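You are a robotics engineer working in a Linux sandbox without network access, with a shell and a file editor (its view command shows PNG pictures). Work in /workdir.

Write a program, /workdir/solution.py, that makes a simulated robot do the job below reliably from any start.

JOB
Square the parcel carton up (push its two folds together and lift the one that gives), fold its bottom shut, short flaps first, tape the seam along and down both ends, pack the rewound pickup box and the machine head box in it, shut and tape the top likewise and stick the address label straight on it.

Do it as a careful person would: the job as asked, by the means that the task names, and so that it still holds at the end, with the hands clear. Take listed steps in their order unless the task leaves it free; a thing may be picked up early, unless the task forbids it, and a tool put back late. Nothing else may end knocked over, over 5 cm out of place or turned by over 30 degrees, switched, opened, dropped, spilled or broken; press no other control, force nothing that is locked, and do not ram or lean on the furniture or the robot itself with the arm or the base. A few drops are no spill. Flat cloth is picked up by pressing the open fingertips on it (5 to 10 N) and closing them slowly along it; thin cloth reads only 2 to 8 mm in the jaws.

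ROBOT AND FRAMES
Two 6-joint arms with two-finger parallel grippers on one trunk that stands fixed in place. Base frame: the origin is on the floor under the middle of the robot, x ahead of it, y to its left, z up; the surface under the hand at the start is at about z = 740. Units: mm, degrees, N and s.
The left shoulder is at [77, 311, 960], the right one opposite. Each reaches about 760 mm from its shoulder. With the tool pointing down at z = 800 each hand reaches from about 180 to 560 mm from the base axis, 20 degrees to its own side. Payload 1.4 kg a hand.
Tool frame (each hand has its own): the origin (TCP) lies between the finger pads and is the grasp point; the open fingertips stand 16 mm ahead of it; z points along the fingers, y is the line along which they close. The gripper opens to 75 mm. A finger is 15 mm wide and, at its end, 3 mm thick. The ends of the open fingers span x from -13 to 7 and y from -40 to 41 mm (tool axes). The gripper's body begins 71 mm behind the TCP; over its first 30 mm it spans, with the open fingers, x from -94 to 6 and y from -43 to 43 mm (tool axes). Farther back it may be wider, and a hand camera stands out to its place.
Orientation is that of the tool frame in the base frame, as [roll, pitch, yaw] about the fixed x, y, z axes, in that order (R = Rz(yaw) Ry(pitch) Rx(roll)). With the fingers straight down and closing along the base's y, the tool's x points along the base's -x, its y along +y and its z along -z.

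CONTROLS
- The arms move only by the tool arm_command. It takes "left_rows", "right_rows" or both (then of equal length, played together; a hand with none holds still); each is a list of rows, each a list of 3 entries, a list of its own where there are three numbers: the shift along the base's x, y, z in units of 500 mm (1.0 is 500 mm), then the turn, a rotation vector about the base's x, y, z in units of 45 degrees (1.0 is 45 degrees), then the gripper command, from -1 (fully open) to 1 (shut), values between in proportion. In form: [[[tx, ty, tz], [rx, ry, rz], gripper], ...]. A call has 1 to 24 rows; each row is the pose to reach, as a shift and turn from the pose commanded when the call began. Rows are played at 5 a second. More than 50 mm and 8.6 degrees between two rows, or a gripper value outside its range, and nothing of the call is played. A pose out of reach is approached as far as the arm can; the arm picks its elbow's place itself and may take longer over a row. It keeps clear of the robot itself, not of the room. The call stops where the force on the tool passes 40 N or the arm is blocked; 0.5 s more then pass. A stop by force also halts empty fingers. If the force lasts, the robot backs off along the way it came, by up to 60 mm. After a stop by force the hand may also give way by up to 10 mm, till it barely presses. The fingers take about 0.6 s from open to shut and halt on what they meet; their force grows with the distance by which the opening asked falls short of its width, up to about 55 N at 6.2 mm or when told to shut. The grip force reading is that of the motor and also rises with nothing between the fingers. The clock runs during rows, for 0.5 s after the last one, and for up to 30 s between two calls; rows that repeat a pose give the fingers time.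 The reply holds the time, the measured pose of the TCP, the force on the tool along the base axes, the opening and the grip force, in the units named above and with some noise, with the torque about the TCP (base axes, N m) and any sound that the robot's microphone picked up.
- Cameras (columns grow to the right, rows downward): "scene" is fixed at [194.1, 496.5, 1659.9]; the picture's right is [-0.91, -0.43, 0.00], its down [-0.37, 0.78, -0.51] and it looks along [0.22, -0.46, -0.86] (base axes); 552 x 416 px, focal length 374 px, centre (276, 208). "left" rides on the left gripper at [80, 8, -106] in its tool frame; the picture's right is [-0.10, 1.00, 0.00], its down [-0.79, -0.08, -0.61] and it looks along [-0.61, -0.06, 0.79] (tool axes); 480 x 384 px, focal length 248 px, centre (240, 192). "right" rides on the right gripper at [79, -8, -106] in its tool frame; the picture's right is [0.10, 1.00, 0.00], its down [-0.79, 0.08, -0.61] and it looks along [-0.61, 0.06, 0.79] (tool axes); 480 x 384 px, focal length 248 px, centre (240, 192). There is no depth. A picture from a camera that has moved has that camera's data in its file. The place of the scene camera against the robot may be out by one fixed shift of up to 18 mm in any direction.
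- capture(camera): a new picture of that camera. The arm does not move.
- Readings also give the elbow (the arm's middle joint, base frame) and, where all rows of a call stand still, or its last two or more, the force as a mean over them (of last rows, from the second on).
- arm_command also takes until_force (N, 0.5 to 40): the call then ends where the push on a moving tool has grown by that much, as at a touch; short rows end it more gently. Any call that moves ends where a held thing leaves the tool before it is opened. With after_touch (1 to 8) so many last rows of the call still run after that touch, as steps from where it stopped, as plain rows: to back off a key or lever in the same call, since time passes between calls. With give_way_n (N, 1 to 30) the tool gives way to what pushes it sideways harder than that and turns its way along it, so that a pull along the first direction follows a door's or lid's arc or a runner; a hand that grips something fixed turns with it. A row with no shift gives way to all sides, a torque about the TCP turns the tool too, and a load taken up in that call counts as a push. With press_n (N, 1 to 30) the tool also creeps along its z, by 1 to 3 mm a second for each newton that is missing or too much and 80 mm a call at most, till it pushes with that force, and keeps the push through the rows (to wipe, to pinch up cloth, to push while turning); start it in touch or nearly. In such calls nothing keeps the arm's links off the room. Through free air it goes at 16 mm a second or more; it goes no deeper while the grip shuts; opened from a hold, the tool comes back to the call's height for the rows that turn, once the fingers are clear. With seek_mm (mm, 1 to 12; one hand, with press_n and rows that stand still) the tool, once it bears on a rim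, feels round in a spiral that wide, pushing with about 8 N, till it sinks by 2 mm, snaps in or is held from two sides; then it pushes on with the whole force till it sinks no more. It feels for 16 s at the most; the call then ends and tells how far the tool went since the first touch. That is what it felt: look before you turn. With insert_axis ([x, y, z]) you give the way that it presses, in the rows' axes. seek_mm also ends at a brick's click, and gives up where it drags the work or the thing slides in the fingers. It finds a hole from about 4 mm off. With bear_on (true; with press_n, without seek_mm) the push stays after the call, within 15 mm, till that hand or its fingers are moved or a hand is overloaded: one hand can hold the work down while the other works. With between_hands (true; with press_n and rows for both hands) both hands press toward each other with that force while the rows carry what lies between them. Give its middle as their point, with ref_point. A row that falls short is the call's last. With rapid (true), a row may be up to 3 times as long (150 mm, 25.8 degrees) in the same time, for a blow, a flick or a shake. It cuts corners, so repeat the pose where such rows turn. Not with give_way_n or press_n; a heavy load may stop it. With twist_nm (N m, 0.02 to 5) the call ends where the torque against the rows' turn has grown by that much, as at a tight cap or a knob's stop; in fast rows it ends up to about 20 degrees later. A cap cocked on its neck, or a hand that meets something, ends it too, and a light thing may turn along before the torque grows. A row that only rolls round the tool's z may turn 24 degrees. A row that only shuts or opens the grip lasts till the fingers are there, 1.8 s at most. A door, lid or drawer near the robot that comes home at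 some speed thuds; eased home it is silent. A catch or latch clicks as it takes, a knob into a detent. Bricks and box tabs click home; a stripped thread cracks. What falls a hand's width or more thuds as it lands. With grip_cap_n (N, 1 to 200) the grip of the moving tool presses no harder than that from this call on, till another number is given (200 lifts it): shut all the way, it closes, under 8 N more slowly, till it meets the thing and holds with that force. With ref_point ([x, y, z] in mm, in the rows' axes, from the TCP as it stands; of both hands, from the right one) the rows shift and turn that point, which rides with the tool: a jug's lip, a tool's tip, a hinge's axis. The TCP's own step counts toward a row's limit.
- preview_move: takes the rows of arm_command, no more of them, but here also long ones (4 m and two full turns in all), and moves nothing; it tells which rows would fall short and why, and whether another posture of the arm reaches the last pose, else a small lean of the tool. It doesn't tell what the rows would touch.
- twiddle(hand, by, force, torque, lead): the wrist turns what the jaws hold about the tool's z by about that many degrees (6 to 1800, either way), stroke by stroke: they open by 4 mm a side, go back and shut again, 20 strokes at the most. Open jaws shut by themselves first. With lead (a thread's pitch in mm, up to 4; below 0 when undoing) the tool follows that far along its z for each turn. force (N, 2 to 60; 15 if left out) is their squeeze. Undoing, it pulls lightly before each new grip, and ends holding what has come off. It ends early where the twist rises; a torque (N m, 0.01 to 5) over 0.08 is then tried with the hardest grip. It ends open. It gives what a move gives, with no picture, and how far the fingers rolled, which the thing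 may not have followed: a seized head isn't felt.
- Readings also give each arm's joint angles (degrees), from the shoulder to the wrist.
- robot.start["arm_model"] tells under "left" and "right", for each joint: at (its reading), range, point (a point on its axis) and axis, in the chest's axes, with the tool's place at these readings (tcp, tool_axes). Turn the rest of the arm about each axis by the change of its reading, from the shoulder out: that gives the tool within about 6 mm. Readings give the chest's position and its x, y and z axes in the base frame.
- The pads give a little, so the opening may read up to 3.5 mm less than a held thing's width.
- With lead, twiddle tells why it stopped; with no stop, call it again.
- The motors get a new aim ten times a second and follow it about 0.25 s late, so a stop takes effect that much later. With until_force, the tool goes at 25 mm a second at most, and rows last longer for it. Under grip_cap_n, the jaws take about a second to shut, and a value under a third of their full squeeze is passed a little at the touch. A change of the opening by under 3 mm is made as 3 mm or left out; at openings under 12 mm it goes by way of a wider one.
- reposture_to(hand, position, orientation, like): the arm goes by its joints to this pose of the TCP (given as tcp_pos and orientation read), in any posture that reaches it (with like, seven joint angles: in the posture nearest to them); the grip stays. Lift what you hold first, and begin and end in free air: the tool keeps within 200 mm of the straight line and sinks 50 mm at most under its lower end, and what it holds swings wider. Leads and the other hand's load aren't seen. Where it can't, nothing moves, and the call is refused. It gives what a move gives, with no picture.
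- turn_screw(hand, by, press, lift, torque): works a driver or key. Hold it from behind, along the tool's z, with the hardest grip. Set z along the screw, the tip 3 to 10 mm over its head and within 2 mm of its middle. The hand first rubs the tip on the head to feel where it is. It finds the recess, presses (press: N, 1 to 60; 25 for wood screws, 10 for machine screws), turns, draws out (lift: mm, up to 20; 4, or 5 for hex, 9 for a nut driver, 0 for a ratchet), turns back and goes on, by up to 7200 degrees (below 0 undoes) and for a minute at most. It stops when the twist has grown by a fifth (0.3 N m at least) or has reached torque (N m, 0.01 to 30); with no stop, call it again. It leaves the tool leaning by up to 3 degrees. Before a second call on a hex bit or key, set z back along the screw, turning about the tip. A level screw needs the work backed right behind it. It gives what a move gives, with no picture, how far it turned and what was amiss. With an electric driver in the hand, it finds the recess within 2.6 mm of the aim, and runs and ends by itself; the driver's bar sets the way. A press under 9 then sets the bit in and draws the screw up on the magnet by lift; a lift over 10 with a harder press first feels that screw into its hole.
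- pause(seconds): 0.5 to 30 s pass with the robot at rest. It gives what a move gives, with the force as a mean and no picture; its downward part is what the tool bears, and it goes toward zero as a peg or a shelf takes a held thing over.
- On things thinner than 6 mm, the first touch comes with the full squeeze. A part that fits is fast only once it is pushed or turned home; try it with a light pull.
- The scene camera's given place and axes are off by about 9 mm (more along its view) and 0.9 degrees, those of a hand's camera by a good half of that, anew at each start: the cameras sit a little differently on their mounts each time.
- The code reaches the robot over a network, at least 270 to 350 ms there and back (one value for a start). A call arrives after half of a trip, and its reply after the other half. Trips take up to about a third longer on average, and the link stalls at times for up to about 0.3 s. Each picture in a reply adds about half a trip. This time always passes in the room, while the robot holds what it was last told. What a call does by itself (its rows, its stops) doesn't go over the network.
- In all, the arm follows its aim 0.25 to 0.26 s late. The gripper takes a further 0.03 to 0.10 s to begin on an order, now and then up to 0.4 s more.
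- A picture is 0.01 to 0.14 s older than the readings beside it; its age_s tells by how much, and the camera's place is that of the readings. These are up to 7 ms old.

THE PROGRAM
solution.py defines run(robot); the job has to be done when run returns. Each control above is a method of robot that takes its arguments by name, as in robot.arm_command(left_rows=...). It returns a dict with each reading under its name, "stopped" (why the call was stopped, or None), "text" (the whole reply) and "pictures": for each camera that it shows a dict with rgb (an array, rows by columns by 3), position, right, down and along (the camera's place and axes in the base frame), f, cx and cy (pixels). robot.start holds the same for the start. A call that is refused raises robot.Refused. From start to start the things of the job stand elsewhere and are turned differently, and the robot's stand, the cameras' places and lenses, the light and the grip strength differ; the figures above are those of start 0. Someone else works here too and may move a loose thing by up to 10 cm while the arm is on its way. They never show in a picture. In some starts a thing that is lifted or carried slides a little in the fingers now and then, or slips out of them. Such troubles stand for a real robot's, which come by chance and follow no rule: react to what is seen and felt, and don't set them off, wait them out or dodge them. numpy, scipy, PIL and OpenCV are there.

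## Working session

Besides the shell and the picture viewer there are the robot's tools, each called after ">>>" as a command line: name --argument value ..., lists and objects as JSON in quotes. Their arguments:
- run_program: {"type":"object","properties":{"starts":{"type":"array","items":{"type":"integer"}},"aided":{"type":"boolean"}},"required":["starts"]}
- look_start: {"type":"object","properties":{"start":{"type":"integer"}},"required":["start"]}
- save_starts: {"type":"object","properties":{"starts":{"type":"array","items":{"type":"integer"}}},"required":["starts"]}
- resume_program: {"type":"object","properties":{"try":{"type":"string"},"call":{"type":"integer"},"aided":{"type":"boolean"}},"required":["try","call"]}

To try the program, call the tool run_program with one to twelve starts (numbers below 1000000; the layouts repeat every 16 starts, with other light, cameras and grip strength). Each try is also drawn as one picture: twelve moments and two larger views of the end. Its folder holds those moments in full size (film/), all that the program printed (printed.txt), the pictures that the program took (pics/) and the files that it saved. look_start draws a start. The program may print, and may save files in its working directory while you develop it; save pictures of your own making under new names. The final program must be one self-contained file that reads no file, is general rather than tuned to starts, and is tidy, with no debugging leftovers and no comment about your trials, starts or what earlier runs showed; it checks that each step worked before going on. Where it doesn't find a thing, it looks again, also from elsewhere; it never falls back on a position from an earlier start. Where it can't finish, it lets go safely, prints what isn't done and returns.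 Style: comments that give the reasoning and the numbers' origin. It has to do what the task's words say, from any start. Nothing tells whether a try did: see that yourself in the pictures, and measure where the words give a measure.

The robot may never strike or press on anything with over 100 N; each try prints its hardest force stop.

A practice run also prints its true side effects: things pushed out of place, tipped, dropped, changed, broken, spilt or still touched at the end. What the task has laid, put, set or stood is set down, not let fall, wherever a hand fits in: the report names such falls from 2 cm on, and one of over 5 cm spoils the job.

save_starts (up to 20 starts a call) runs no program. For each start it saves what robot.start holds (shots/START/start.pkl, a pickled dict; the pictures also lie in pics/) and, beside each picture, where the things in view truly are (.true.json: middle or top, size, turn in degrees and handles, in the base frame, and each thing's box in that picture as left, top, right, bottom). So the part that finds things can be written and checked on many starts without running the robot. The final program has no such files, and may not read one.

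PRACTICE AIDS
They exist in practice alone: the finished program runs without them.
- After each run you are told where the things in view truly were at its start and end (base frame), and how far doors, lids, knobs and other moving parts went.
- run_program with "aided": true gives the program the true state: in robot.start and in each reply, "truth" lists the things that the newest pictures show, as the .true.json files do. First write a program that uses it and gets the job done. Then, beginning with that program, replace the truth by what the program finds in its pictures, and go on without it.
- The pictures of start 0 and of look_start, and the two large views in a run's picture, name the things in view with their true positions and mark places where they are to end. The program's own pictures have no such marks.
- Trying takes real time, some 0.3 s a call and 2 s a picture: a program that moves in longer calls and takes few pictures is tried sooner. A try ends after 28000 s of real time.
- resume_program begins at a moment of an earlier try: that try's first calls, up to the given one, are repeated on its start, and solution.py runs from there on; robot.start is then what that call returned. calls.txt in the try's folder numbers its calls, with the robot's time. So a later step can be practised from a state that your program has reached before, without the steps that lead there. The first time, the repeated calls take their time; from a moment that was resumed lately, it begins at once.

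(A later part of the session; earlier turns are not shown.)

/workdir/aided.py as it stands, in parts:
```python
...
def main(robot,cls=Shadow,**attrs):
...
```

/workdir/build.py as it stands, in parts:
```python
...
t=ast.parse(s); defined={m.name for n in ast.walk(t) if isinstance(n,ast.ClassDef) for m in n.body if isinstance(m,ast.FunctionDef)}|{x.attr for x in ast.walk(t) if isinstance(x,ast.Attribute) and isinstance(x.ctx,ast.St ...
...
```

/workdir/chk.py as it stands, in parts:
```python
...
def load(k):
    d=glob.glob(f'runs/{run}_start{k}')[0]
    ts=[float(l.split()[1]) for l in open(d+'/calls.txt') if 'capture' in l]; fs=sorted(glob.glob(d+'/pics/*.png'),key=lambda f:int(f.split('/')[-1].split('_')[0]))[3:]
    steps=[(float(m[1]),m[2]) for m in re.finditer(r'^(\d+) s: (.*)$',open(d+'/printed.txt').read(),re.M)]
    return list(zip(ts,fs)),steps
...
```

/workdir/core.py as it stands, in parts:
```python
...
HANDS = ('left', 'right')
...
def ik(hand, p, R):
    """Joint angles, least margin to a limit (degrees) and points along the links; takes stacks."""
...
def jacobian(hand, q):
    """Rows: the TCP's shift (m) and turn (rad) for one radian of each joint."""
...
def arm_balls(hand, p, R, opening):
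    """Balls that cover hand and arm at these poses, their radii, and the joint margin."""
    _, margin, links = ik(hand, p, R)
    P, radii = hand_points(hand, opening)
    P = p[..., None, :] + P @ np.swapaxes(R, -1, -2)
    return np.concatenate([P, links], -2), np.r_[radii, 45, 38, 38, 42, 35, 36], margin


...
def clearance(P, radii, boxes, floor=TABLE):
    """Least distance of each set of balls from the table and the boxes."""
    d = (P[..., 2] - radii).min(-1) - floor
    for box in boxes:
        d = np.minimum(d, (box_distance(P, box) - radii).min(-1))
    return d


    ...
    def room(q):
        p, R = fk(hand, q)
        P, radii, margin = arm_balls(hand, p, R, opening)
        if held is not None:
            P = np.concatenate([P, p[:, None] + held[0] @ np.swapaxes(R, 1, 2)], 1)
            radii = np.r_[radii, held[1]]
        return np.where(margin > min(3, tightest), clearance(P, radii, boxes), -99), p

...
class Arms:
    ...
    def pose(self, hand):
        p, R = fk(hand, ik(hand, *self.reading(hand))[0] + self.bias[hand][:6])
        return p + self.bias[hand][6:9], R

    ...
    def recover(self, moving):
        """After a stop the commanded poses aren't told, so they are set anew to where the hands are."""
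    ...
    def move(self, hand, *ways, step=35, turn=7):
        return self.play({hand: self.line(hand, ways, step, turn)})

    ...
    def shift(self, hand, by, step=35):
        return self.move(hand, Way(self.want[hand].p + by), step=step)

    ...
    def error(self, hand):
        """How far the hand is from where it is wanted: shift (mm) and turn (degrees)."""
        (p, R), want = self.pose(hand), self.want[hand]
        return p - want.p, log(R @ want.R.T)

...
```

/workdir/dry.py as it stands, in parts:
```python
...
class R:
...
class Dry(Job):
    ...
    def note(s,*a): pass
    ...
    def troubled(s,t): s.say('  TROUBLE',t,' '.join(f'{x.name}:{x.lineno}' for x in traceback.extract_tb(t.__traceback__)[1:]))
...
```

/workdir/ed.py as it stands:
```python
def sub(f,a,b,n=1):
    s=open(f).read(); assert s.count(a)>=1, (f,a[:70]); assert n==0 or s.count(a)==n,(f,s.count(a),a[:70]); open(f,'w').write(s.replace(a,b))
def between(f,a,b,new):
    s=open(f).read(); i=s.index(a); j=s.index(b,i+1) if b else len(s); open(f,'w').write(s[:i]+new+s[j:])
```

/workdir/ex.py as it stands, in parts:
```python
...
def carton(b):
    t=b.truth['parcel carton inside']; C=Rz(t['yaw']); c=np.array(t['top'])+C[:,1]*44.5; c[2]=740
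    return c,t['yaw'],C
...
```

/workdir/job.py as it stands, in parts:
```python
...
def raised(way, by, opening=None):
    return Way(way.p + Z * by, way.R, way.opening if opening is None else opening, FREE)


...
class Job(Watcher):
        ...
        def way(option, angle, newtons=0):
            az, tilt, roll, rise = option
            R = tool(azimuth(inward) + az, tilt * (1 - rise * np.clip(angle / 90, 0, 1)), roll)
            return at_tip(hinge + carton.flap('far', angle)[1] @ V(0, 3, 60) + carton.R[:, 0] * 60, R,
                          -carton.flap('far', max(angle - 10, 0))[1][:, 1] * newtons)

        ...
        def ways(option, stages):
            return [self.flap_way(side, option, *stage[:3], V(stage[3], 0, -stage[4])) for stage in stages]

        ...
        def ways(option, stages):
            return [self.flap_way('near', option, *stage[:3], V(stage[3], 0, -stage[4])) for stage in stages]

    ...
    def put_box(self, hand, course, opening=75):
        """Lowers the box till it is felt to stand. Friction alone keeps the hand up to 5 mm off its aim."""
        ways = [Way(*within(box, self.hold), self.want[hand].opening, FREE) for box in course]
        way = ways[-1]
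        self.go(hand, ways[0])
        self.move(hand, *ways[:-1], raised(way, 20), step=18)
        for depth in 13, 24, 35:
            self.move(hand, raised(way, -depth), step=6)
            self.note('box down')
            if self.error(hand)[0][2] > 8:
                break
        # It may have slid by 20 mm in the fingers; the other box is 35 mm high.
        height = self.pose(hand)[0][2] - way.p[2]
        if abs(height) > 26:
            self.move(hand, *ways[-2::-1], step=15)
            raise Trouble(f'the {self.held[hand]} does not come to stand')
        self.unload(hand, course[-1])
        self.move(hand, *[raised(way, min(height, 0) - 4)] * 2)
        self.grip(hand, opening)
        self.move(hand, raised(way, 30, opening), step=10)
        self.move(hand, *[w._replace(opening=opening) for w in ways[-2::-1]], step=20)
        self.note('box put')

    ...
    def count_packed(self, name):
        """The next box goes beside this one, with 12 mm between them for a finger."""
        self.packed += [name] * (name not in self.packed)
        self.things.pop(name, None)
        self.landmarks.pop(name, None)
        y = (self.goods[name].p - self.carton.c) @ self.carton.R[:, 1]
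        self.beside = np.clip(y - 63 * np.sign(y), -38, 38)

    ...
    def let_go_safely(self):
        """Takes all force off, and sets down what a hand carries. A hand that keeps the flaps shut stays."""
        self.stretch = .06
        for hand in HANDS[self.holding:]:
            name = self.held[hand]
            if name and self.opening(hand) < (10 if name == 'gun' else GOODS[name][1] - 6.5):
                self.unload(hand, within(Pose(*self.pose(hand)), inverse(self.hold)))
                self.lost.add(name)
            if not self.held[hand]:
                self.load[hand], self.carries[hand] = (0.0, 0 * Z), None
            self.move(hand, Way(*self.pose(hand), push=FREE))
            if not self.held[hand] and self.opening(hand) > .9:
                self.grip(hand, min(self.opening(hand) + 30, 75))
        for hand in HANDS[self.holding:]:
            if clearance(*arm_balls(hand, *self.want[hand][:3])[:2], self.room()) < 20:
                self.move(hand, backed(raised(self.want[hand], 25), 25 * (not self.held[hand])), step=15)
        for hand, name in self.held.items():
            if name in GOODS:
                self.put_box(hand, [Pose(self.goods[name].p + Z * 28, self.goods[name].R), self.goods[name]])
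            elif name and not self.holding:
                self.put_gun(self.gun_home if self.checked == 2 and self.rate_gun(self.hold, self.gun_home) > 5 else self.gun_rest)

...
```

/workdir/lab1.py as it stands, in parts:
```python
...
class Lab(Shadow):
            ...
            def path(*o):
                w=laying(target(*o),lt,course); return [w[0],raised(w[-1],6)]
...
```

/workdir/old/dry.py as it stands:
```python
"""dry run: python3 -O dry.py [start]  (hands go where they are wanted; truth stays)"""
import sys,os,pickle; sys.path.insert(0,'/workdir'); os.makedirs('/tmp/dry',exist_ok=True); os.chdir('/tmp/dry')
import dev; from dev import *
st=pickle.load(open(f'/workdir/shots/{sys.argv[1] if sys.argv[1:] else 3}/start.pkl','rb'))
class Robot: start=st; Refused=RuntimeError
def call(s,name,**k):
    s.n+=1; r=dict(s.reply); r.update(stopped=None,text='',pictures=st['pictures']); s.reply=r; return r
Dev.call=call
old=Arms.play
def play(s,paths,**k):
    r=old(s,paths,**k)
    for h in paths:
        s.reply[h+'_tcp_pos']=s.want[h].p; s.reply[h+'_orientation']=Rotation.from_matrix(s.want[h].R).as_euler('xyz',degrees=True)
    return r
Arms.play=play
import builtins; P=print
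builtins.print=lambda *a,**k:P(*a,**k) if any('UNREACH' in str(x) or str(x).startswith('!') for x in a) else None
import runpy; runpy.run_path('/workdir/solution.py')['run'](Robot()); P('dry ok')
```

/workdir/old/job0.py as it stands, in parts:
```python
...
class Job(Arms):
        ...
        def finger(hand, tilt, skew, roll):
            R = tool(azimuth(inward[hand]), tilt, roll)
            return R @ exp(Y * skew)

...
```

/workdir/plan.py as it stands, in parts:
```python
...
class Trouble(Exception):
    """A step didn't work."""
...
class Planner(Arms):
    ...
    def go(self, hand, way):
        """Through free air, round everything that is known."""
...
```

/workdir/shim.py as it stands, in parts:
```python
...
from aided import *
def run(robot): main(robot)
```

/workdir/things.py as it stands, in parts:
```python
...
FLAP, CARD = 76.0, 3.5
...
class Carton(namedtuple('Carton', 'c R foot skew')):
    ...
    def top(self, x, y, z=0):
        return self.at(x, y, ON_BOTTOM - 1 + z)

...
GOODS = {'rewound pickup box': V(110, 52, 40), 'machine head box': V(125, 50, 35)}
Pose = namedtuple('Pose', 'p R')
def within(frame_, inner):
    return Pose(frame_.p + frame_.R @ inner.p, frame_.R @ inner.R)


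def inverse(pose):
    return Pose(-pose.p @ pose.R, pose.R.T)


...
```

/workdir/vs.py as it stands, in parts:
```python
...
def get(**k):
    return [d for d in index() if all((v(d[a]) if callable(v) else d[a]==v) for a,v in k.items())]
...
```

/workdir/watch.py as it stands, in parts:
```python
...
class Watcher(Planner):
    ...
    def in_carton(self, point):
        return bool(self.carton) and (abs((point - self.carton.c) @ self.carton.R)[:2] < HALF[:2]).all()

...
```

```bash
cd /workdir && sed -n 218,272p core.py && sed -n 430,446p runs/100_start189/calls.txt && ls runs/100_start189/rec | tail -8 && sed -n 700,720p job.py
```

```text
def find_route(hand, start, goal, opening, boxes, held=None):
    """Joint angles along a free way between two postures, or None. A roadmap is searched, and
    only the legs of the shortest way are checked. Near its ends the way may be as tight as they are."""
    def room(q):
        p, R = fk(hand, q)
        P, radii, margin = arm_balls(hand, p, R, opening)
        if held is not None:
            P = np.concatenate([P, p[:, None] + held[0] @ np.swapaxes(R, 1, 2)], 1)
            radii = np.r_[radii, held[1]]
        return np.where(margin > min(3, tightest), clearance(P, radii, boxes), -99), p

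    def leg(a, b):
        return a + (b - a) * np.linspace(0, 1, 2 + int(np.abs(b - a) @ lever / 22))[:, None]

    def free(q):
        d, p = room(q)
        near = [e - 2 + .25 * np.linalg.norm(p - at, axis=1) for e, at in zip(ends, places)]
        return d >= np.minimum(wanted, np.minimum(*near))

    lever = V(8, 8, 7, 4, 3, 2)  # about the mm that the hand moves for a degree of each joint
    tightest = min(ik(hand, *fk(hand, q))[1] for q in (start, goal)) - 1
    ends, places = room(np.array([start, goal]))
    random = np.random.default_rng(0)
    for count, wanted in (0, 25), (100, 25), (100, 12), (400, 12), (400, 5):
        nodes = [start, goal]
        for q in start, goal:
            p, R = fk(hand, q)
            for back, up in itertools.product((0, 40, 90), (0, 40, 90, 160)):
                nodes.append(ik(hand, p - R[:, 2] * back + Z * up, R)[0])
        for share in np.linspace(0, 1, 5 if count else 0):
            q = start + (goal - start) * share
            p, R = fk(hand, q)
            for nearer, up in itertools.product((0, 50, 110, 180), (0, 30, 70, 130, 200)):
                nodes.append(ik(hand, p - heading(q[0]) * nearer + Z * up, R)[0])
        t = random.random((count, 1))
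        around = start + (goal - start) * t + random.normal(size=(count, 6)) * V(18, 18, 22, 22, 20, 25)
        nodes = np.vstack([nodes, around + V(0, -12, -5, 0, 0, 0)])
        keep = free(nodes) & (nodes > Q_MIN).all(1) & (nodes < Q_MAX).all(1)
        keep[:2] = True
        nodes = nodes[keep]
        cost = np.linalg.norm((nodes[:, None] - nodes) * lever, axis=2) + 40
        checked = set()
        for _ in range(40 + count // 2):
            length, before = dijkstra(cost, indices=0, return_predecessors=True)
            if not np.isfinite(length[1]):
                break
            route = [1]
            while route[0]:
                route.insert(0, before[route[0]])
            for i, j in zip(route, route[1:]):
                if (i, j) not in checked and not free(leg(nodes[i], nodes[j])).all():
                    cost[i, j] = cost[j, i] = 0
                    break
                checked.add((i, j))
430 865.6 s capture
431 872.1 s arm_command
432 874.9 s arm_command
433 875.2 s capture
434 875.9 s preview_move
435 876.9 s arm_command
436 880.1 s arm_command
437 882.2 s arm_command
438 883.2 s reposture_to
439 884.2 s reposture_to
440 885.4 s arm_command
441 886.4 s arm_command
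442 887.8 s arm_command
443 889.0 s arm_command
444 898.1 s arm_command
445 899.1 s arm_command
446 900.5 s arm_command
0407.pkl
0408.pkl
0419.pkl
0420.pkl
0425.pkl
0426.pkl
0430.pkl
0433.pkl

    def carry(self, hand, name, width, balls, newtons, middle):
        """Checks the grip, and from now on allows for the thing's size and weight."""
        if not -6 < self.opening(hand) - width < 5:
            self.lost.add(name)
            raise Trouble(f'the {hand} hand has missed the {name}')
        self.held[hand], self.load[hand] = name, (newtons, (middle - self.hold.p) @ self.hold.R)
        self.carries[hand] = (balls[:, :3] - self.hold.p) @ self.hold.R, balls[:, 3]
        self.things.pop(name, None)
        self.landmarks.pop(name, None)

    def unload(self, hand, pose):
        """Takes note that what the hand has carried now lies here."""
        name = self.held[hand]
        self.held[hand], self.load[hand], self.carries[hand] = None, (0.0, 0 * Z), None
        self.put(name, *pose.p[:2], azimuth(pose.R[:, 0]))
        del self.landmarks[name]

    def put_gun(self, gun):
        way = self.gun_way(gun)
        self.go('right', raised(way, 35))
```

```bash
cd /workdir && export OMP_NUM_THREADS=1 && ls runs/100_start189/film runs/100_start189/ck_regroup* && python - <<'E'
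from dry import *
f=sorted(glob.glob('runs/100_start189/ck_regroup*'))[0]
c=pickle.load(open(f,'rb'))
r=c['reply']
for k in r:
    if k.startswith('left'): print(k,r[k])
s=Dry(f); s.bias=c['bias']
w=c['want']['left']; print('want',w.p, 'hold',c['hold'].p)
box=within(Pose(w.p,w.R),inverse(c['hold'])); print('box top',box.p,'in carton',(box.p-c['carton'].c)@c['carton'].R, 'beside',c['beside'])
print('truth',{n:(t.get('centre'),t.get('yaw'),t.get('tilt')) for n,t in c['truth'].items() if 'box' in n or n=='parcel carton inside'})
q,m,links=ik('left',w.p,w.R); print('q',q,m)
print('links in carton',(links-c['carton'].c)@c['carton'].R)
J=jacobian('left',q); print(np.round(np.linalg.svd(J)[1],3)); 
np.set_printoptions(precision=1); print(np.linalg.inv(J.T)[:3])
print(c['flaps'], GOODS, c['goods'])
E
```

```text
runs/100_start189/ck_regroup2_439_t884.20.pkl
runs/100_start189/ck_regroup2_443_t889.00.pkl
runs/100_start189/ck_regroup2_447_t901.70.pkl
runs/100_start189/ck_regroup2_451_t914.20.pkl
runs/100_start189/ck_regroup2_455_t926.80.pkl
runs/100_start189/ck_regroup2_459_t939.80.pkl

runs/100_start189/film:
00_0s.png
01_75s.png
02_166s.png
03_293s.png
04_404s.png
05_506s.png
06_618s.png
07_712s.png
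08_764s.png
09_816s.png
10_860s.png
11_940s.png
left_tcp_pos [461.2, -200.5, 807.7]
left_orientation [178.3, 49.9, 129.7]
left_contact_force [-0.8, 0.9, -0.5]
left_torque [-0.02, -0.04, -0.01]
left_opening 51.7
left_gripper_force 59.6
left_joint angles [52.0, 61.1, 0.0, 63.9, 5.1, 93.0, 1.1]
left_elbow [214.9, 102.0, 1088.1]
want [ 458. -195.  804.] hold [-28.   0.  -4.]
box top [ 439. -173.  806.] in carton [-47.  14.  12.] beside 13.909076382502334
truth {'rewound pickup box': ([444.0, -169.0, 780.0], -50.0, 3), 'parcel carton inside': (None, -49.0, None), 'machine head box': ([478.0, -128.0, 764.0], 129.0, 0)}
q [-51.  60.  65.   6.   2.  -2.] 25.610234278893586
links in carton [[310.   3. 296.]
 [233.   6. 265.]
 [153.   9. 233.]
 [ 76.  12. 202.]
 [ 21.  14. 153.]
 [-16.  15. 194.]]
[2. 2. 1. 0. 0. 0.]
[[ 1.5  2.8 -5.5  2.7 -1.1  1. ]
 [ 1.2 -3.5  7.  -3.5 -0.9  0.8]
 [-0.  -1.8 -0.7  2.5  0.  -0. ]]
{'left': np.float64(1.3130639332493796), 'right': np.float64(-0.770203547843592), 'near': np.float64(0.5639139538660207), 'far': np.float64(0.659247431594542)} {'rewound pickup box': array([110.,  52.,  40.]), 'machine head box': array([125.,  50.,  35.])} {'rewound pickup box': Pose(p=array([562.2, 385.6, 792. ]), R=array([[-0.9,  0.4,  0. ],
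       [-0.4, -0.9,  0. ],
       [ 0. ,  0. ,  1. ]])), 'machine head box': Pose(p=array([ 472.3, -117.6,  740. ]), R=array([[ 0.7,  0.8,  0. ],
       [-0.8,  0.7,  0. ],
       [ 0. ,  0. ,  1. ]]))}
```

```bash
cd /workdir && export OMP_NUM_THREADS=1 && cat d7.py && for d in runs/100_* runs/097_*; do echo $d $(grep -E "plan .* packing|box down|see #[0-9]+ (rew|mach).* 1v" $d/log.txt | tail -4 | sed -e 's/plan//; s/packing//; s/rewound pickup box/P/; s/machine head box/M/; s/ o0.*//' | tr -s ' ' | tr '\n' '|' | cut -c1-210); done
```

```text
from dry import *
import sys
fs={}
for r in sorted(glob.glob('runs/09[2-7]_*')):
    k=int(r.split('start')[1]); f=glob.glob(r+'/ck_pack2*')+glob.glob(r+'/ck_pack*')
    if f: fs[k%16]=ck(r.split('/')[1],'pack')
class Stop(Exception): pass
class D(Dry):
    def begin(s,step):
        if len(s.packed)==2: raise Stop
        super().begin(step)
for i,(L,f) in enumerate(sorted(fs.items())):
    if len(sys.argv)>1 and i%2!=int(sys.argv[1]): continue
    s=D(f); s.quiet=True; t=time.time(); s.put("feeder",*s.label.p[:2],azimuth(s.label.R[:,0]))
    try: s.work()
    except Trouble as e: s.say('FAILED',e)
    except Stop: pass
    print(L%16,f.split('/')[-2],'%.0fs'%(time.time()-t),' | '.join(x.strip().replace('plan ','') for x in s.log if '== pack' not in x),flush=True)
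runs/100_start176 left ('M', 180, 16) 13| left ('M', 180, 16) 13|#439 t944 box down l:e[1 -10 21]F[1 -2 -4]o50 | see #450 M 1v [364 -192 -57] err[-6 6 0]|
runs/100_start177 right ('P', 180, 4) 8|#435 t932 box down r:e[2 -1 7]F[2 -2 -7]o52 |#436 t933 box down r:e[2 -1 17]F[5 -4 -17]o52 | see #446 P 1v [341 -276 -66] err[0 8 -1]|
runs/100_start179 left ('P', 180, 20) 12| left ('P', 180, 16) 12|#426 t896 box down l:e[3 -5 18]F[1 -3 -4]o52 | see #437 P 1v [349 -171 -51] err[-2 4 -2]|
runs/100_start180 left ('M', 180, 16) 15| left ('M', 180, 12) 14|#425 t873 box down l:e[3 -4 14]F[1 -3 -4]o50 | see #436 M 1v [341 -166 -54] err[-13 7 -0]|
runs/100_start181 left ('M', 0, 20) 12| left ('M', 0, 20) 12|#435 t868 box down l:e[2 -6 19]F[1 -4 -5]o50 | see #446 M 1v [350 -184 125] err[-2 7 -0]|
runs/100_start184 right ('P', 180, 8) 8| right ('P', 180, 8) 9|#509 t1116 box down r:e[1 1 9]F[1 -1 -4]o52 | see #519 P 1v [433 -195 -50] err[3 -3 0]|
runs/100_start185 left ('P', 0, 24) 4| left ('P', 0, 24) 3|#398 t823 box down l:e[3 -6 21]F[2 -4 -4]o52 | see #409 P 1v [412 -191 140] err[-3 -1 -1]|
runs/100_start186 left ('P', 180, 16) 11| left ('P', 180, 4) 10|#464 t942 box down l:e[4 -5 16]F[1 -2 -4]o52 | see #475 P 1v [381 -161 -52] err[1 1 0]|
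runs/100_start188 right ('M', 180, 4) 10| right ('M', 180, -8) 10|#492 t1059 box down r:e[-0 0 11]F[4 -3 -11]o51 | see #502 M 1v [363 -288 -63] err[-6 2 -1]|
runs/100_start189 see #402 M 1v [472 -118 -55] err[-5 9 -2]|#414 t846 box down l:e[2 0 19]F[2 1 -6]o54 | left ('P', 0, 16) 6| left ('P', 0, 0) 5|
runs/100_start190 left ('P', 0, 12) 14| left ('P', 0, 12) 14|#409 t837 box down l:e[3 -7 19]F[1 -3 -4]o52 | see #420 P 1v [347 -210 122] err[-8 3 -2]|
runs/100_start191 left ('M', 180, 12) 15| left ('M', 180, 12) 16|#434 t862 box down l:e[3 -7 17]F[2 -3 -5]o50 | see #445 M 1v [377 -158 -38] err[-4 -4 5]|
runs/097_start128 left ('P', 180, 16) 14| left ('P', 180, 4) 6|#499 t1000 box down l:e[4 -5 15]F[1 -2 -3]o52 | see #510 P 1v [376 -176 -60] err[-0 6 -4]|
runs/097_start129 right ('M', 0, 4) 4| right ('M', 0, 4) 5|#498 t1011 box down r:e[-4 -3 13]F[4 -3 -14]o50 | see #508 M 1v [331 -274 115] err[-9 8 -1]|
runs/097_start130 left ('M', 180, 20) 13| left ('M', 180, 16) 11|#419 t842 box down l:e[-0 -6 17]F[1 -3 -4]o50 | see #430 M 1v [339 -219 -59] err[-3 0 -1]|
runs/097_start131 left ('P', 180, 20) 10| left ('P', 180, 8) 9|#391 t768 box down l:e[3 -4 14]F[1 -3 -4]o52 | see #402 P 1v [360 -177 -53] err[-2 3 -0]|
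runs/097_start132 left ('M', 180, 16) 13| left ('M', 180, 12) 13|#481 t965 box down l:e[2 -4 15]F[1 -3 -4]o50 | see #498 M 1v [351 -158 -44] err[-36 1 8]|
runs/097_start133 left ('M', 0, 16) 14| left ('M', 0, 12) 13|#429 t859 box down l:e[1 -6 18]F[2 -4 -5]o50 | see #440 M 1v [358 -183 127] err[3 2 2]|
runs/097_start136 right ('P', 180, 8) 4| right ('P', 180, 8) 4|#485 t1058 box down r:e[-0 2 10]F[1 -1 -5]o52 | see #496 P 1v [418 -195 -52] err[4 1 1]|
runs/097_start137 left ('P', 0, 24) 6| left ('P', 0, 16) 6|#401 t798 box down l:e[4 -7 19]F[1 -3 -4]o52 | see #412 P 1v [415 -191 135] err[-4 -8 -0]|
runs/097_start138 left ('P', 180, 12) 15| left ('P', 180, 8) 14|#507 t1014 box down l:e[2 -4 18]F[1 -3 -5]o52 | see #518 P 1v [357 -169 -51] err[-2 -4 4]|
runs/097_start140 right ('M', 180, 4) 11| right ('M', 180, -4) 11|#548 t1156 box down r:e[0 -0 9]F[3 -2 -9]o53 | see #558 M 1v [350 -289 -60] err[-11 3 0]|
runs/097_start141 left ('P', 180, 24) 5| left ('P', 180, 12) 4|#525 t1088 box down l:e[4 -6 19]F[2 -3 -4]o52 | see #536 P 1v [423 -184 -43] err[1 1 3]|
runs/097_start142 left ('P', 0, 12) 12| left ('P', 0, 4) 11|#393 t830 box down l:e[2 -6 17]F[1 -3 -4]o52 | see #404 P 1v [362 -132 128] err[15 80 9]|
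```

```bash
cd /workdir && export OMP_NUM_THREADS=1 && python - <<'E'
from ed import *
sub('job.py','''        self.go(hand, ways[0])
        self.move(hand, *ways[:-1], raised(way, 20), step=18)
        for depth in 13, 24, 35:
            self.move(hand, raised(way, -depth), step=6)
            self.note('box down')
            if self.error(hand)[0][2] > 8:
                break
        # It may have slid by 20 mm in the fingers; the other box is 35 mm high.
        height = self.pose(hand)[0][2] - way.p[2]
        if abs(height) > 26:
            self.move(hand, *ways[-2::-1], step=15)
            raise Trouble(f'the {self.held[hand]} does not come to stand')
''','''        self.go(hand, ways[0])
        try:
            self.move(hand, *ways[:-1], raised(way, 20), step=18)
            for depth in 13, 24, 35:
                self.move(hand, raised(way, -depth), step=6)
                self.note('box down')
                if self.error(hand)[0][2] > 8:
                    break
        except Trouble as trouble:  # where the arm is stiff, the touch itself stops it
            self.troubled(trouble)
        # It may have slid by 20 mm in the fingers; the other box is 35 mm high.
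        height = self.pose(hand)[0][2] - way.p[2]
        if abs(height) > 26:
            self.move(hand, *[w for w in ways[:0:-1] if w.p[2] > way.p[2] + max(height, 0)], ways[0], step=15)
            raise Trouble(f'the {self.held[hand]} does not come to stand')
''')
sub('job.py','''with 12 mm between them for a finger."""''','''with 15 mm between them for a finger."""''')
sub('job.py','y - 63 * np.sign(y)','y - 66 * np.sign(y)')
sub('job.py','''        for hand in HANDS[self.holding:]:
            if clearance(*arm_balls(hand, *self.want[hand][:3])[:2], self.room()) < 20:
''','''        for hand in HANDS[self.holding:]:
            p = self.want[hand].p
            if self.in_carton(p) and self.carton.R[2, 2] > .5 and p[2] < self.carton.top(0, 0, -10)[2]:
                self.shift(hand, Z * (self.carton.top(0, 0, FLAP + 25)[2] - p[2]), step=15)
            if clearance(*arm_balls(hand, *self.want[hand][:3])[:2], self.room()) < 20:
''')
E
grep -n "def top" -A4 things.py; timeout 570 python d7.py 2>&1 | cut -c1-330
```

```text
22:    def top(self, x, y, z=0):
23-        return self.at(x, y, ON_BOTTOM - 1 + z)
24-
25-    def flap(self, side, angle):
26-        """Middle of the hinge and axes: y out of the outer face, z up the flap. 90 degrees is shut."""
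0 097_start128 14s left best_place (543, 319, 775, 18, 15, 0, -25, 0, 0) 15 | left packing ('machine head box', 180, -24) 9 | left ease (45, 0, 28, 0, 0) 20 | left packing ('machine head box', 180, -24) 9 | left best_place (543, 319, 780, 18, 15, 0, -25, 0, -12) 10 | left packing ('rewound pickup box', 180, 20) 9 | left ease (45
1 097_start129 17s left best_place (256, 207, 780, 73, 15, 0, 0, 0, 0) 16 | right packing ('rewound pickup box', 180, -20) 10 | right ease (30, 0, 15, 0, 0) 20 | right packing ('rewound pickup box', 180, -20) 10 | left best_place (276, 225, 775, -117, 0, 0, 0, 0, 0) 13 | right packing ('machine head box', 0, 8) 2 | right ease (3
2 097_start130 10s right packing ('rewound pickup box', 180, -20) 10 | right ease (30, 0, 15, 0, 0) 20 | right packing ('rewound pickup box', 180, -20) 10 | left best_place (512, 87, 787, 58, 0, 0, 0, 180, -12) 20 | left packing ('machine head box', 180, 24) 12 | left ease (45, 0, 28, 0, 0) 20 | left packing ('machine head box',
3 097_start131 2s left packing ('machine head box', 180, -24) 9 | left ease (38, 0, 22, 0, 0) 19 | left packing ('machine head box', 180, -24) 9 | left packing ('rewound pickup box', 180, 20) 10 | left ease (38, 0, 22, 0, 0) 20 | left packing ('rewound pickup box', 180, 20) 10
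4 097_start132 9s right packing ('rewound pickup box', 180, -24) 13 | right ease (30, 0, 15, 0, -10) 17 | right packing ('rewound pickup box', 180, -24) 13 | left best_place (500, 180, 787, 71, 0, 0, 0, 180, 0) 20 | left packing ('machine head box', 180, 20) 13 | left ease (38, 0, 22, 0, 0) 20 | left packing ('machine head box',
5 097_start133 17s left best_place (531, 328, 780, 169, 15, 0, 0, 180, 0) 18 | left packing ('rewound pickup box', 0, -24) 11 | left ease (45, 0, 28, 180, 0) 20 | left packing ('rewound pickup box', 0, -24) 11 | left best_place (528, 197, 787, 141, 15, 0, 0, 180, 12) 20 | left packing ('machine head box', 0, 24) 11 | left ease (
6 094_start118 1s == flare far | left flaring (75, -30, 1) 16 | TROUBLE the left hand has missed the flap flare:475 pinch:339 | == regroup | == flare far | left flaring (75, -30, 1) 16 | TROUBLE the left hand has missed the flap flare:475 pinch:339 | == regroup | == flare far | left flaring (75, -30, 1) 16 | TROUBLE the left han
7 094_start119 1s == flare far | left flaring (75, -30, 1) 15 | TROUBLE the left hand has missed the flap flare:475 pinch:339 | == regroup | == flare far | left flaring (75, -30, 1) 15 | TROUBLE the left hand has missed the flap flare:475 pinch:339 | == regroup | == flare far | left flaring (75, -30, 1) 15 | TROUBLE the left han
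8 097_start136 37s right best_place (412, 74, 775, 0, 50, 0, 0, 0, 0) 11 | right packing ('machine head box', 0, -20) 10 | right ease (30, 0, 15, 0, 0) 20 | right packing ('machine head box', 0, -20) 10 | left best_place (391, 87, 780, -20, 40, 0, 0, 0, 0) 19 | right packing ('rewound pickup box', 180, 8) 3 | right ease (30, 0, 
9 097_start137 4s right packing ('machine head box', 180, -20) 10 | right ease (30, 0, 15, 180, -10) 17 | right packing ('machine head box', 180, -20) 10 | left packing ('rewound pickup box', 0, 24) 6 | left ease (45, 0, 28, 180, 0) 20 | left packing ('rewound pickup box', 0, 16) 5
10 097_start138 12s left best_place (415, 396, 775, 14, 15, 0, 0, 0, -12) 20 | left packing ('machine head box', 180, -24) 9 | left ease (38, 0, 22, 0, 0) 20 | left packing ('machine head box', 180, -20) 9 | left best_place (544, 330, 792, -63, 15, 0, 0, 0, -12) 15 | left packing ('rewound pickup box', 180, 20) 12 | left ease (3
11 094_start123 1s == flare far | left flaring (75, -30, 1) 15 | TROUBLE the left hand has missed the flap flare:475 pinch:339 | == regroup | == flare far | left flaring (75, -30, 1) 15 | TROUBLE the left hand has missed the flap flare:475 pinch:339 | == regroup | == flare far | left flaring (75, -30, 1) 15 | TROUBLE the left ha
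12 097_start140 5s right packing ('rewound pickup box', 180, -24) 13 | right ease (30, 0, 15, 0, 0) 20 | right packing ('rewound pickup box', 180, -24) 13 | right packing ('machine head box', 180, 8) 5 | right ease (30, 0, 15, 0, -10) 15 | right packing ('machine head box', 180, 8) 5
13 097_start141 11s left best_place (383, 399, 775, 86, 0, 0, 0, 0, 0) 20 | left packing ('machine head box', 180, -24) 9 | left ease (45, 0, 28, 0, 0) 20 | left packing ('machine head box', 180, -24) 9 | left best_place (546, 396, 792, -69, 0, 0, -25, 180, -12) 20 | left packing ('rewound pickup box', 180, 24) 4 | left ease (45
14 097_start142 3s left packing ('machine head box', 0, -24) 11 | left ease (45, 0, 28, 180, 0) 16 | left packing ('machine head box', 0, -24) 11 | left packing ('rewound pickup box', 0, 24) 11 | left ease (45, 0, 28, 180, 0) 20 | left packing ('rewound pickup box', 0, 24) 11
15 094_start127 1s == flare far | left flaring (75, -30, 1) 16 | TROUBLE the left hand has missed the flap flare:475 pinch:339 | == regroup | == flare far | left flaring (75, -30, 1) 16 | TROUBLE the left hand has missed the flap flare:475 pinch:339 | == regroup | == flare far | left flaring (75, -30, 1) 16 | TROUBLE the left ha
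```

```bash
cd /workdir && python - <<'E'
from ed import *
sub('job.py','''with 15 mm between them for a finger."""''','''with 12 mm between them for a finger."""''')
sub('job.py','y - 66 * np.sign(y)','y - 63 * np.sign(y)')
E
sed "s/main(robot)/main(robot, until='fold_short left2')/" shim.py > solution.py; cat solution.py; ls runs/100_start189/ck_pack*
```

```text
import os, sys
os.environ['OMP_NUM_THREADS'] = '1'
sys.path.insert(0, '/workdir')
from aided import *
def run(robot): main(robot, until='fold_short left2')
runs/100_start189/ck_pack2_357_t732.80.pkl
runs/100_start189/ck_pack2_374_t764.10.pkl
runs/100_start189/ck_pack2_402_t815.70.pkl
runs/100_start189/ck_pack2_420_t851.80.pkl
```

>>> resume_program --try "100_start189" --call 420 --aided true

```text
start 189: the program ran to its end; ended at 901 s after 28 calls; force stops 0; side effects: none; picture: runs/101_start189/film.png
truly, at the start (base frame, mm): parcel carton middle [493.0, -21.0, 742.0], turned -90.0 degrees; rewound pickup box middle [606.0, 382.0, 772.0], turned -90.0 degrees; parcel carton inside top [448.0, -21.0, 818.0], turned -90.0 degrees; machine head box middle [516.0, 382.0, 769.0], turned -90.0 degrees; address label middle [561.0, 227.0, 827.0], turned 180.0 degrees; parcel carton front bottom flap middle [404.0, -21.0, 742.0], turned to 0.0 degrees (shut 90.0, open 0.0); parcel carton left bottom flap middle [408.0, 15.0, 748.0], turned to 0.0 degrees (shut 90.0, open 0.0); parcel carton back bottom flap middle [404.0, -170.0, 751.0], turned to 0.0 degrees (shut 90.0, open 0.0); parcel carton left wall middle [493.0, 14.0, 748.0], turned to 2.0 degrees (shut 90.0, open 0.0); parcel carton back wall middle [493.0, -171.0, 751.0], turned to 178.0 degrees (shut 90.0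, open 0.0); parcel carton left top flap middle [578.0, 14.0, 748.0], turned to 0.0 degrees (shut 90.0, open 0.0); parcel carton front top flap middle [582.0, -21.0, 742.0], turned to 0.0 degrees (shut 90.0, open 0.0); parcel carton back top flap middle [582.0, -171.0, 751.0], turned to 0.0 degrees (shut 90.0, open 0.0); label feeder middle [561.0, 201.0, 789.0], turned 180.0 degrees
truly, at the end (base frame, mm): parcel carton middle [481.0, -81.0, 792.0], turned -49.0 degrees; rewound pickup box middle [445.0, -170.0, 767.0], turned -50.0 degrees; parcel carton inside top [423.0, -132.0, 748.0], turned -49.0 degrees; machine head box middle [478.0, -127.0, 764.0], turned 130.0 degrees; address label middle [561.0, 227.0, 827.0], turned 180.0 degrees; parcel carton back top flap middle [365.0, -181.0, 882.0], turned to 1.0 degrees (shut 90.0, open 0.0); parcel carton right top flap middle [496.0, -216.0, 877.0], turned to 0.1 degrees (shut 90.0, open 0.0); parcel carton back wall middle [364.0, -181.0, 793.0], turned to 89.8 degrees (shut 90.0, open 0.0); parcel carton right wall middle [496.0, -216.0, 793.0], turned to 90.2 degrees (shut 90.0, open 0.0); parcel carton left top flap middle [350.0, -47.0, 877.0], turned to 0.0 degrees (shut 90.0, open 0.0); label feeder middle [561.0, 201.0, 789.0], turned 180.0 degrees; parcel carton front top flap middle [482.0, -81.0, 881.0], turned to -0.9 degrees (shut 90.0, open 0.0); parcel carton back bottom flap middle [393.0, -157.0, 742.0], turned to 89.9 degrees (shut 90.0, open 0.0); parcel carton right bottom flap middle [471.0, -187.0, 746.0], turned to 89.7 degrees (shut 90.0, open 0.0); red tape gun middle [482.0, -539.0, 769.0], turned 30.0 degrees; olive work board middle [561.0, 294.0, 746.0], turned 180.0 degrees
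truly, parts that move: parcel carton front bottom flap turns from 90 (shut) to 0 (open) degrees: 0 at the start, -1.5 to 90.3 on the way, 90 at the end; parcel carton left bottom flap turns from 90 (shut) to 0 (open) degrees: 0 at the start, 0 to 133.9 on the way, 89.7 at the end; parcel carton back bottom flap turns from 90 (shut) to 0 (open) degrees: 0 at the start, -15.7 to 90.3 on the way, 89.9 at the end; parcel carton left wall turns from 90 (shut) to 0 (open) degrees: 2 at the start, 2 to 135 on the way, 90.2 at the end; parcel carton back wall turns from 90 (shut) to 0 (open) degrees: 178 at the start, 45 to 178 on the way, 89.8 at the end; parcel carton left top flap turns from 90 (shut) to 0 (open) degrees: 0 at the start, 0 to 1 on the way, 0 at the end; parcel carton front top flap turns from 90 (shut) to 0 (open) degrees: 0 at the start, -12.1 to 15.2 on the way, -0.9 at the end; parcel carton back top flap turns from 90 (shut) to 0 (open) degrees: 0 at the start, -6.2 to 8 on the way, 1 at the end
```

```bash
cd /workdir && cat runs/101_start189/log.txt | cut -c1-200 && cat > solution.py <<'E'
import os, sys
os.environ['OMP_NUM_THREADS'] = '1'
sys.path.insert(0, '/workdir')
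from aided import *
class T(Shadow):
    k=0
    def note(s,tag,*m):
        super().note(tag,*m)
        if tag=='box down':
            T.k+=1
            if T.k==1: s.recover(['left']); raise ValueError('injected, not caught in put_box')
            if T.k==3: s.recover(['left']); raise Trouble('injected stop')
def run(robot): main(robot, T, until='fold_short left2')
E
```

```text
resumed /workdir/runs/100_start189/ck_pack2_420_t851.80.pkl
== pack2 call 420 t852 real 0 | bB=90 fB=90 lB=90 lW=90 rB=90 in[423 -132 748] y-49 t90
   plan left packing ('rewound pickup box', 0, 16) 6
   plan left ease (45, 0, 28, 180, 0) 20
   see #426 rewound pickup box 2v [562 386 -157] err[0 3 1] o0.65 i0.77 s0.48
#429 t865 box taken l:e[2 0 -0]F[-1 -0 1]o52 r:e[1 -0 0]F[0 0 -0]o74 
   see #430 carton 1v [420 -128 131 90 1 -1 1 1] err[-3 3 -0 0 1 -1 -0 2] o0.77 i0.95 s1.00
   see #433 hold 1v [-0 0 1 0 -0 1]  o0.81 i0.96 s0.84
   plan left packing ('rewound pickup box', 0, 0) 5
#437 t882 box down l:e[9 -9 27]F[2 -3 -5]o52 
#441 t889 box put l:e[1 -1 6]F[-0 0 -1]o62 
   see #447 carton 1v [420 -129 131 90 -1 -1 1 1] err[-3 3 -0 0] o0.81 i0.91 s1.00
   see #448 rewound pickup box 1v [441 -169 131] err[-4 1 1] o0.78 i0.88 s1.00
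== fold_short left2 call 448 t899 real 54 | bB=90 fB=90 lB=90 lW=90 rB=90 in[423 -132 748] y-49 t90
CUT
bias [0.2, 0.1, -0.0, 1.3, -1.3, -0.7, 0.6, 3.7, 0.5] [-0.2, 0.1, 0.0, -0.3, 0.8, -0.1, -4.8, -0.1, 0.1]
```

>>> resume_program --try "100_start189" --call 420 --aided true

```text
start 189: the program ran to its end; ended at 965 s after 66 calls; force stops 0; side effects: none; picture: runs/102_start189/film.png
truly, at the start (base frame, mm): parcel carton middle [493.0, -21.0, 742.0], turned -90.0 degrees; rewound pickup box middle [606.0, 382.0, 772.0], turned -90.0 degrees; parcel carton inside top [448.0, -21.0, 818.0], turned -90.0 degrees; machine head box middle [516.0, 382.0, 769.0], turned -90.0 degrees; address label middle [561.0, 227.0, 827.0], turned 180.0 degrees; parcel carton front bottom flap middle [404.0, -21.0, 742.0], turned to 0.0 degrees (shut 90.0, open 0.0); parcel carton left bottom flap middle [408.0, 15.0, 748.0], turned to 0.0 degrees (shut 90.0, open 0.0); parcel carton back bottom flap middle [404.0, -170.0, 751.0], turned to 0.0 degrees (shut 90.0, open 0.0); parcel carton left wall middle [493.0, 14.0, 748.0], turned to 2.0 degrees (shut 90.0, open 0.0); parcel carton back wall middle [493.0, -171.0, 751.0], turned to 178.0 degrees (shut 90.0, open 0.0); parcel carton left top flap middle [578.0, 14.0, 748.0], turned to 0.0 degrees (shut 90.0, open 0.0); parcel carton front top flap middle [582.0, -21.0, 742.0], turned to 0.0 degrees (shut 90.0, open 0.0); parcel carton back top flap middle [582.0, -171.0, 751.0], turned to 0.0 degrees (shut 90.0, open 0.0); label feeder middle [561.0, 201.0, 789.0], turned 180.0 degrees
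truly, at the end (base frame, mm): parcel carton middle [481.0, -82.0, 792.0], turned -49.0 degrees; rewound pickup box middle [445.0, -169.0, 767.0], turned -50.0 degrees; parcel carton inside top [423.0, -132.0, 748.0], turned -49.0 degrees; machine head box middle [478.0, -127.0, 764.0], turned 131.0 degrees; address label middle [561.0, 227.0, 827.0], turned 180.0 degrees; parcel carton back top flap middle [365.0, -181.0, 881.0], turned to 1.0 degrees (shut 90.0, open 0.0); parcel carton right top flap middle [496.0, -216.0, 877.0], turned to 0.1 degrees (shut 90.0, open 0.0); parcel carton back wall middle [364.0, -182.0, 793.0], turned to 89.8 degrees (shut 90.0, open 0.0); parcel carton right wall middle [496.0, -217.0, 793.0], turned to 90.2 degrees (shut 90.0, open 0.0); parcel carton left top flap middle [350.0, -47.0, 877.0], turned to 0.0 degrees (shut 90.0, open 0.0); label feeder middle [561.0, 201.0, 789.0], turned 180.0 degrees; parcel carton front top flap middle [482.0, -82.0, 881.0], turned to -0.9 degrees (shut 90.0, open 0.0); parcel carton back bottom flap middle [393.0, -157.0, 742.0], turned to 89.9 degrees (shut 90.0, open 0.0); parcel carton right bottom flap middle [471.0, -188.0, 746.0], turned to 89.7 degrees (shut 90.0, open 0.0); red tape gun middle [482.0, -539.0, 769.0], turned 30.0 degrees; olive work board middle [561.0, 294.0, 746.0], turned 180.0 degrees
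truly, parts that move: parcel carton front bottom flap turns from 90 (shut) to 0 (open) degrees: 0 at the start, 0 to 90 on the way, 90 at the end; parcel carton left bottom flap turns from 90 (shut) to 0 (open) degrees: 0 at the start, 0 to 89.7 on the way, 89.7 at the end; parcel carton back bottom flap turns from 90 (shut) to 0 (open) degrees: 0 at the start, 0 to 89.9 on the way, 89.9 at the end; parcel carton left wall turns from 90 (shut) to 0 (open) degrees: 2 at the start, 2 to 90.2 on the way, 90.2 at the end; parcel carton back wall turns from 90 (shut) to 0 (open) degrees: 178 at the start, 89.8 to 178 on the way, 89.8 at the end; parcel carton left top flap turns from 90 (shut) to 0 (open) degrees: 0 at the start, 0 to 0 on the way, 0 at the end; parcel carton front top flap turns from 90 (shut) to 0 (open) degrees: 0 at the start, -0.9 to 0 on the way, -0.9 at the end; parcel carton back top flap turns from 90 (shut) to 0 (open) degrees: 0 at the start, 0 to 1 on the way, 1 at the end
```

```bash
cd /workdir && cat runs/102_start189/log.txt | cut -c1-200; python build.py
```

```text
resumed /workdir/runs/101_start189/ck_pack2_420_t851.80.pkl
== pack2 call 420 t852 real 0 | bB=90 fB=90 lB=90 lW=90 rB=90 in[423 -132 748] y-49 t90
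   plan left packing ('rewound pickup box', 0, 16) 6
   plan left ease (45, 0, 28, 180, 0) 20
   see #426 rewound pickup box 2v [562 386 -157] err[0 3 1] o0.65 i0.77 s0.48
#429 t866 box taken l:e[-0 -0 -2]F[-1 -0 1]o52 r:e[1 -0 0]F[0 0 -0]o74 
   see #430 carton 1v [420 -128 131 90 1 -1 1 1] err[-3 3 -0 0 1 -1 -0 1] o0.79 i0.95 s1.00
   see #433 hold 1v [1 0 2 1 0 1]  o0.80 i0.97 s0.88
   plan left packing ('rewound pickup box', 0, 0) 5
#437 t883 box down l:e[9 -9 27]F[2 -3 -5]o52 
  TROUBLE injected, not caught in put_box @ pack:1020 put_box:939 note:11
== regroup2 call 439 t885 real 36 | bB=90 fB=90 lB=90 lW=90 rB=90 in[423 -132 748] y-49 t90
#447 t903 box down l:e[3 -0 13]F[5 2 -6]o52 r:e[0 -0 -0]F[0 0 0]o74 
#451 t908 box put l:e[-1 -1 -5]F[-1 -0 2]o74 
   see #456 carton 1v [420 -129 131 90 1 -1 0 1] err[-3 3 -0 0 1 -1 -1 2] o0.78 i0.95 s1.00
== pack2 call 456 t914 real 69 | bB=90 fB=90 lB=90 lW=90 rB=90 in[423 -132 748] y-49 t90
   plan left packing ('rewound pickup box', 0, 16) 5
   plan left ease (45, 0, 28, 180, 0) 20
   see #462 rewound pickup box 2v [566 386 -157] err[-1 3 1] o0.58 i0.75 s0.49
#465 t928 box taken l:e[-1 -1 -3]F[-1 -0 1]o52 r:e[0 1 -1]F[0 0 0]o74 
   see #466 carton 1v [420 -129 131 90 -1 -1 -0 1] err[-3 3 -0 0 -1 -1 -1 2] o0.78 i0.95 s1.00
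   see #469 hold 1v [1 0 0 0 -0 -0]  o0.81 i0.96 s0.87
   plan left packing ('rewound pickup box', 0, 0) 4
#473 t945 box down l:e[8 -8 28]F[3 -4 -6]o52 
  TROUBLE injected stop @ note:12
#479 t954 box put l:e[-0 -3 3]F[1 -2 -0]o62 r:e[-0 -0 -0]F[-0 0 0]o74 
   see #485 carton 1v [420 -129 131 90 2 -1 -0 1] err[-3 3 -0 0 2 -1 -1 2] o0.80 i0.91 s1.00
   see #486 rewound pickup box 1v [441 -168 132] err[-4 1 2] o0.76 i0.88 s1.00
== fold_short left2 call 486 t963 real 123 | bB=90 fB=90 lB=90 lW=90 rB=90 in[423 -132 748] y-49 t90
CUT
bias [0.2, 0.1, -0.0, 1.3, -1.3, -0.7, 0.7, 3.7, 0.4] [-0.2, 0.1, 0.0, -0.3, 0.8, -0.1, -4.8, -0.1, 0.1]
2798 lines
undefined attrs {'skew', 'R', 'c', 'foot'}
undefined names set()
```

```bash
cd /workdir && export OMP_NUM_THREADS=1 && cp solution.py old/solution_b.py && cat chk.py | head -30 && python chk.py 100 end
```

```text
"""sheets for checking unaided runs: python chk.py run mode starts..."""
import sys,glob,re,json,cv2,numpy as np
run,mode=sys.argv[1:3]; starts=sys.argv[3:] or sorted(d.split('start')[1] for d in glob.glob(f'runs/{run}_*'))
def load(k):
    d=glob.glob(f'runs/{run}_start{k}')[0]
    ts=[float(l.split()[1]) for l in open(d+'/calls.txt') if 'capture' in l]; fs=sorted(glob.glob(d+'/pics/*.png'),key=lambda f:int(f.split('/')[-1].split('_')[0]))[3:]
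    steps=[(float(m[1]),m[2]) for m in re.finditer(r'^(\d+) s: (.*)$',open(d+'/printed.txt').read(),re.M)]
    return list(zip(ts,fs)),steps
def during(k,name):
    pics,steps=load(k); return [[f for t,f in pics if a+1.2<=t<b+1.2] for (a,n),(b,_) in zip(steps,steps[1:]+[(1e9,'')]) if n==name]
def tag(im,t): im=im.copy(); cv2.putText(im,t,(3,13),0,.45,(0,255,255),1); return im
def around(f,size,last=None):
    im=cv2.imread(f); c=json.load(open(f[:-3]+'json')); P=np.array(last,float)-c['position']; u=int(c['cx']+c['f']*(P@c['right'])/(P@c['along'])); v=int(c['cy']+c['f']*(P@c['down'])/(P@c['along']))
    im=cv2.copyMakeBorder(im,size,size,size,size,0); return im[v:v+2*size,u:u+2*size]
def spot(f):
    """the parcel's place from the left glance's aim"""
    c=json.load(open(f[:-3]+'json')); p,a=np.array(c['position']),np.array(c['along']); return p+a*(845-p[2])/a[2]
rows=[]
for k in starts:
    row=[]; checks=during(k,'check strip')
    if mode=='tape':
        for fs in checks[-2:] if len(checks)<3 else (checks[0],checks[-1]):
            for cam in 'left','right':
                f=[f for f in fs if cam in f][-1]; row.append(tag(cv2.resize(np.uint8(255*(cv2.imread(f)[:260,90:420]/255)**.55),(190,150),interpolation=cv2.INTER_AREA),f'{k} {cam}'))
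    else:
        c=np.mean([spot([f for f in checks[-1] if cam in f][-1]) for cam in('left','right')],0)
        f=[f for f in during(k,'fold short left')[-1] if 'right' in f][0]; row.append(tag(cv2.resize(cv2.imread(f),(250,200),interpolation=cv2.INTER_AREA),k))
        f=[f for f in during(k,'pack')[-1] if 'scene' in f][-1]; row.append(cv2.resize(around(f,55,c),(200,200),interpolation=cv2.INTER_CUBIC))
        f=[f for f in during(k,'press label')[-1] if 'scene' in f][-1]; row.append(cv2.resize(around(f,65,c),(200,200),interpolation=cv2.INTER_CUBIC))
    rows.append(np.hstack(row))Traceback (most recent call last):
  File "/workdir/chk.py", line 26, in <module>
    c=np.mean([spot([f for f in checks[-1] if cam in f][-1]) for cam in('left','right')],0)
                                ~~~~~~^^^^
IndexError: list index out of range
```

View /workdir/v/a.png

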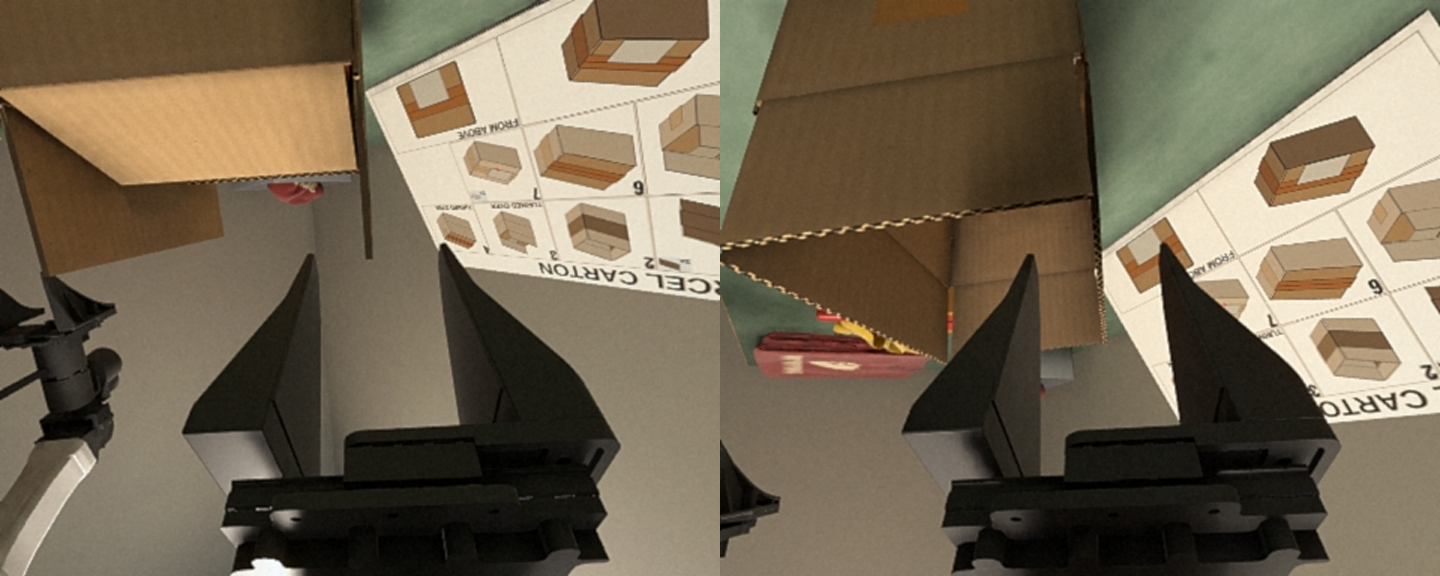

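```bash
cd /workdir && cmp solution.py old/solution_b.py && head -12 solution.py && grep -n "/workdir\|pickle\|open(" solution.py
```

```text
"""Squares a flat parcel carton up, shuts and tapes its bottom, packs two boxes, shuts and tapes
its top, and labels it.

The things are found by fitting models of their faces to the pictures, and the same fits correct
the cameras' places and the arms' readings. Each grip is chosen among many by the room and reach
that it leaves. The next step always follows from what was last seen or felt, so one that hasn't
worked comes up again. Units are mm, degrees and N, in the base frame unless another is named.
"""
import contextlib
import copy
import functools
import itertools
1664:        self.push_open()
1667:    def push_open(self):
```

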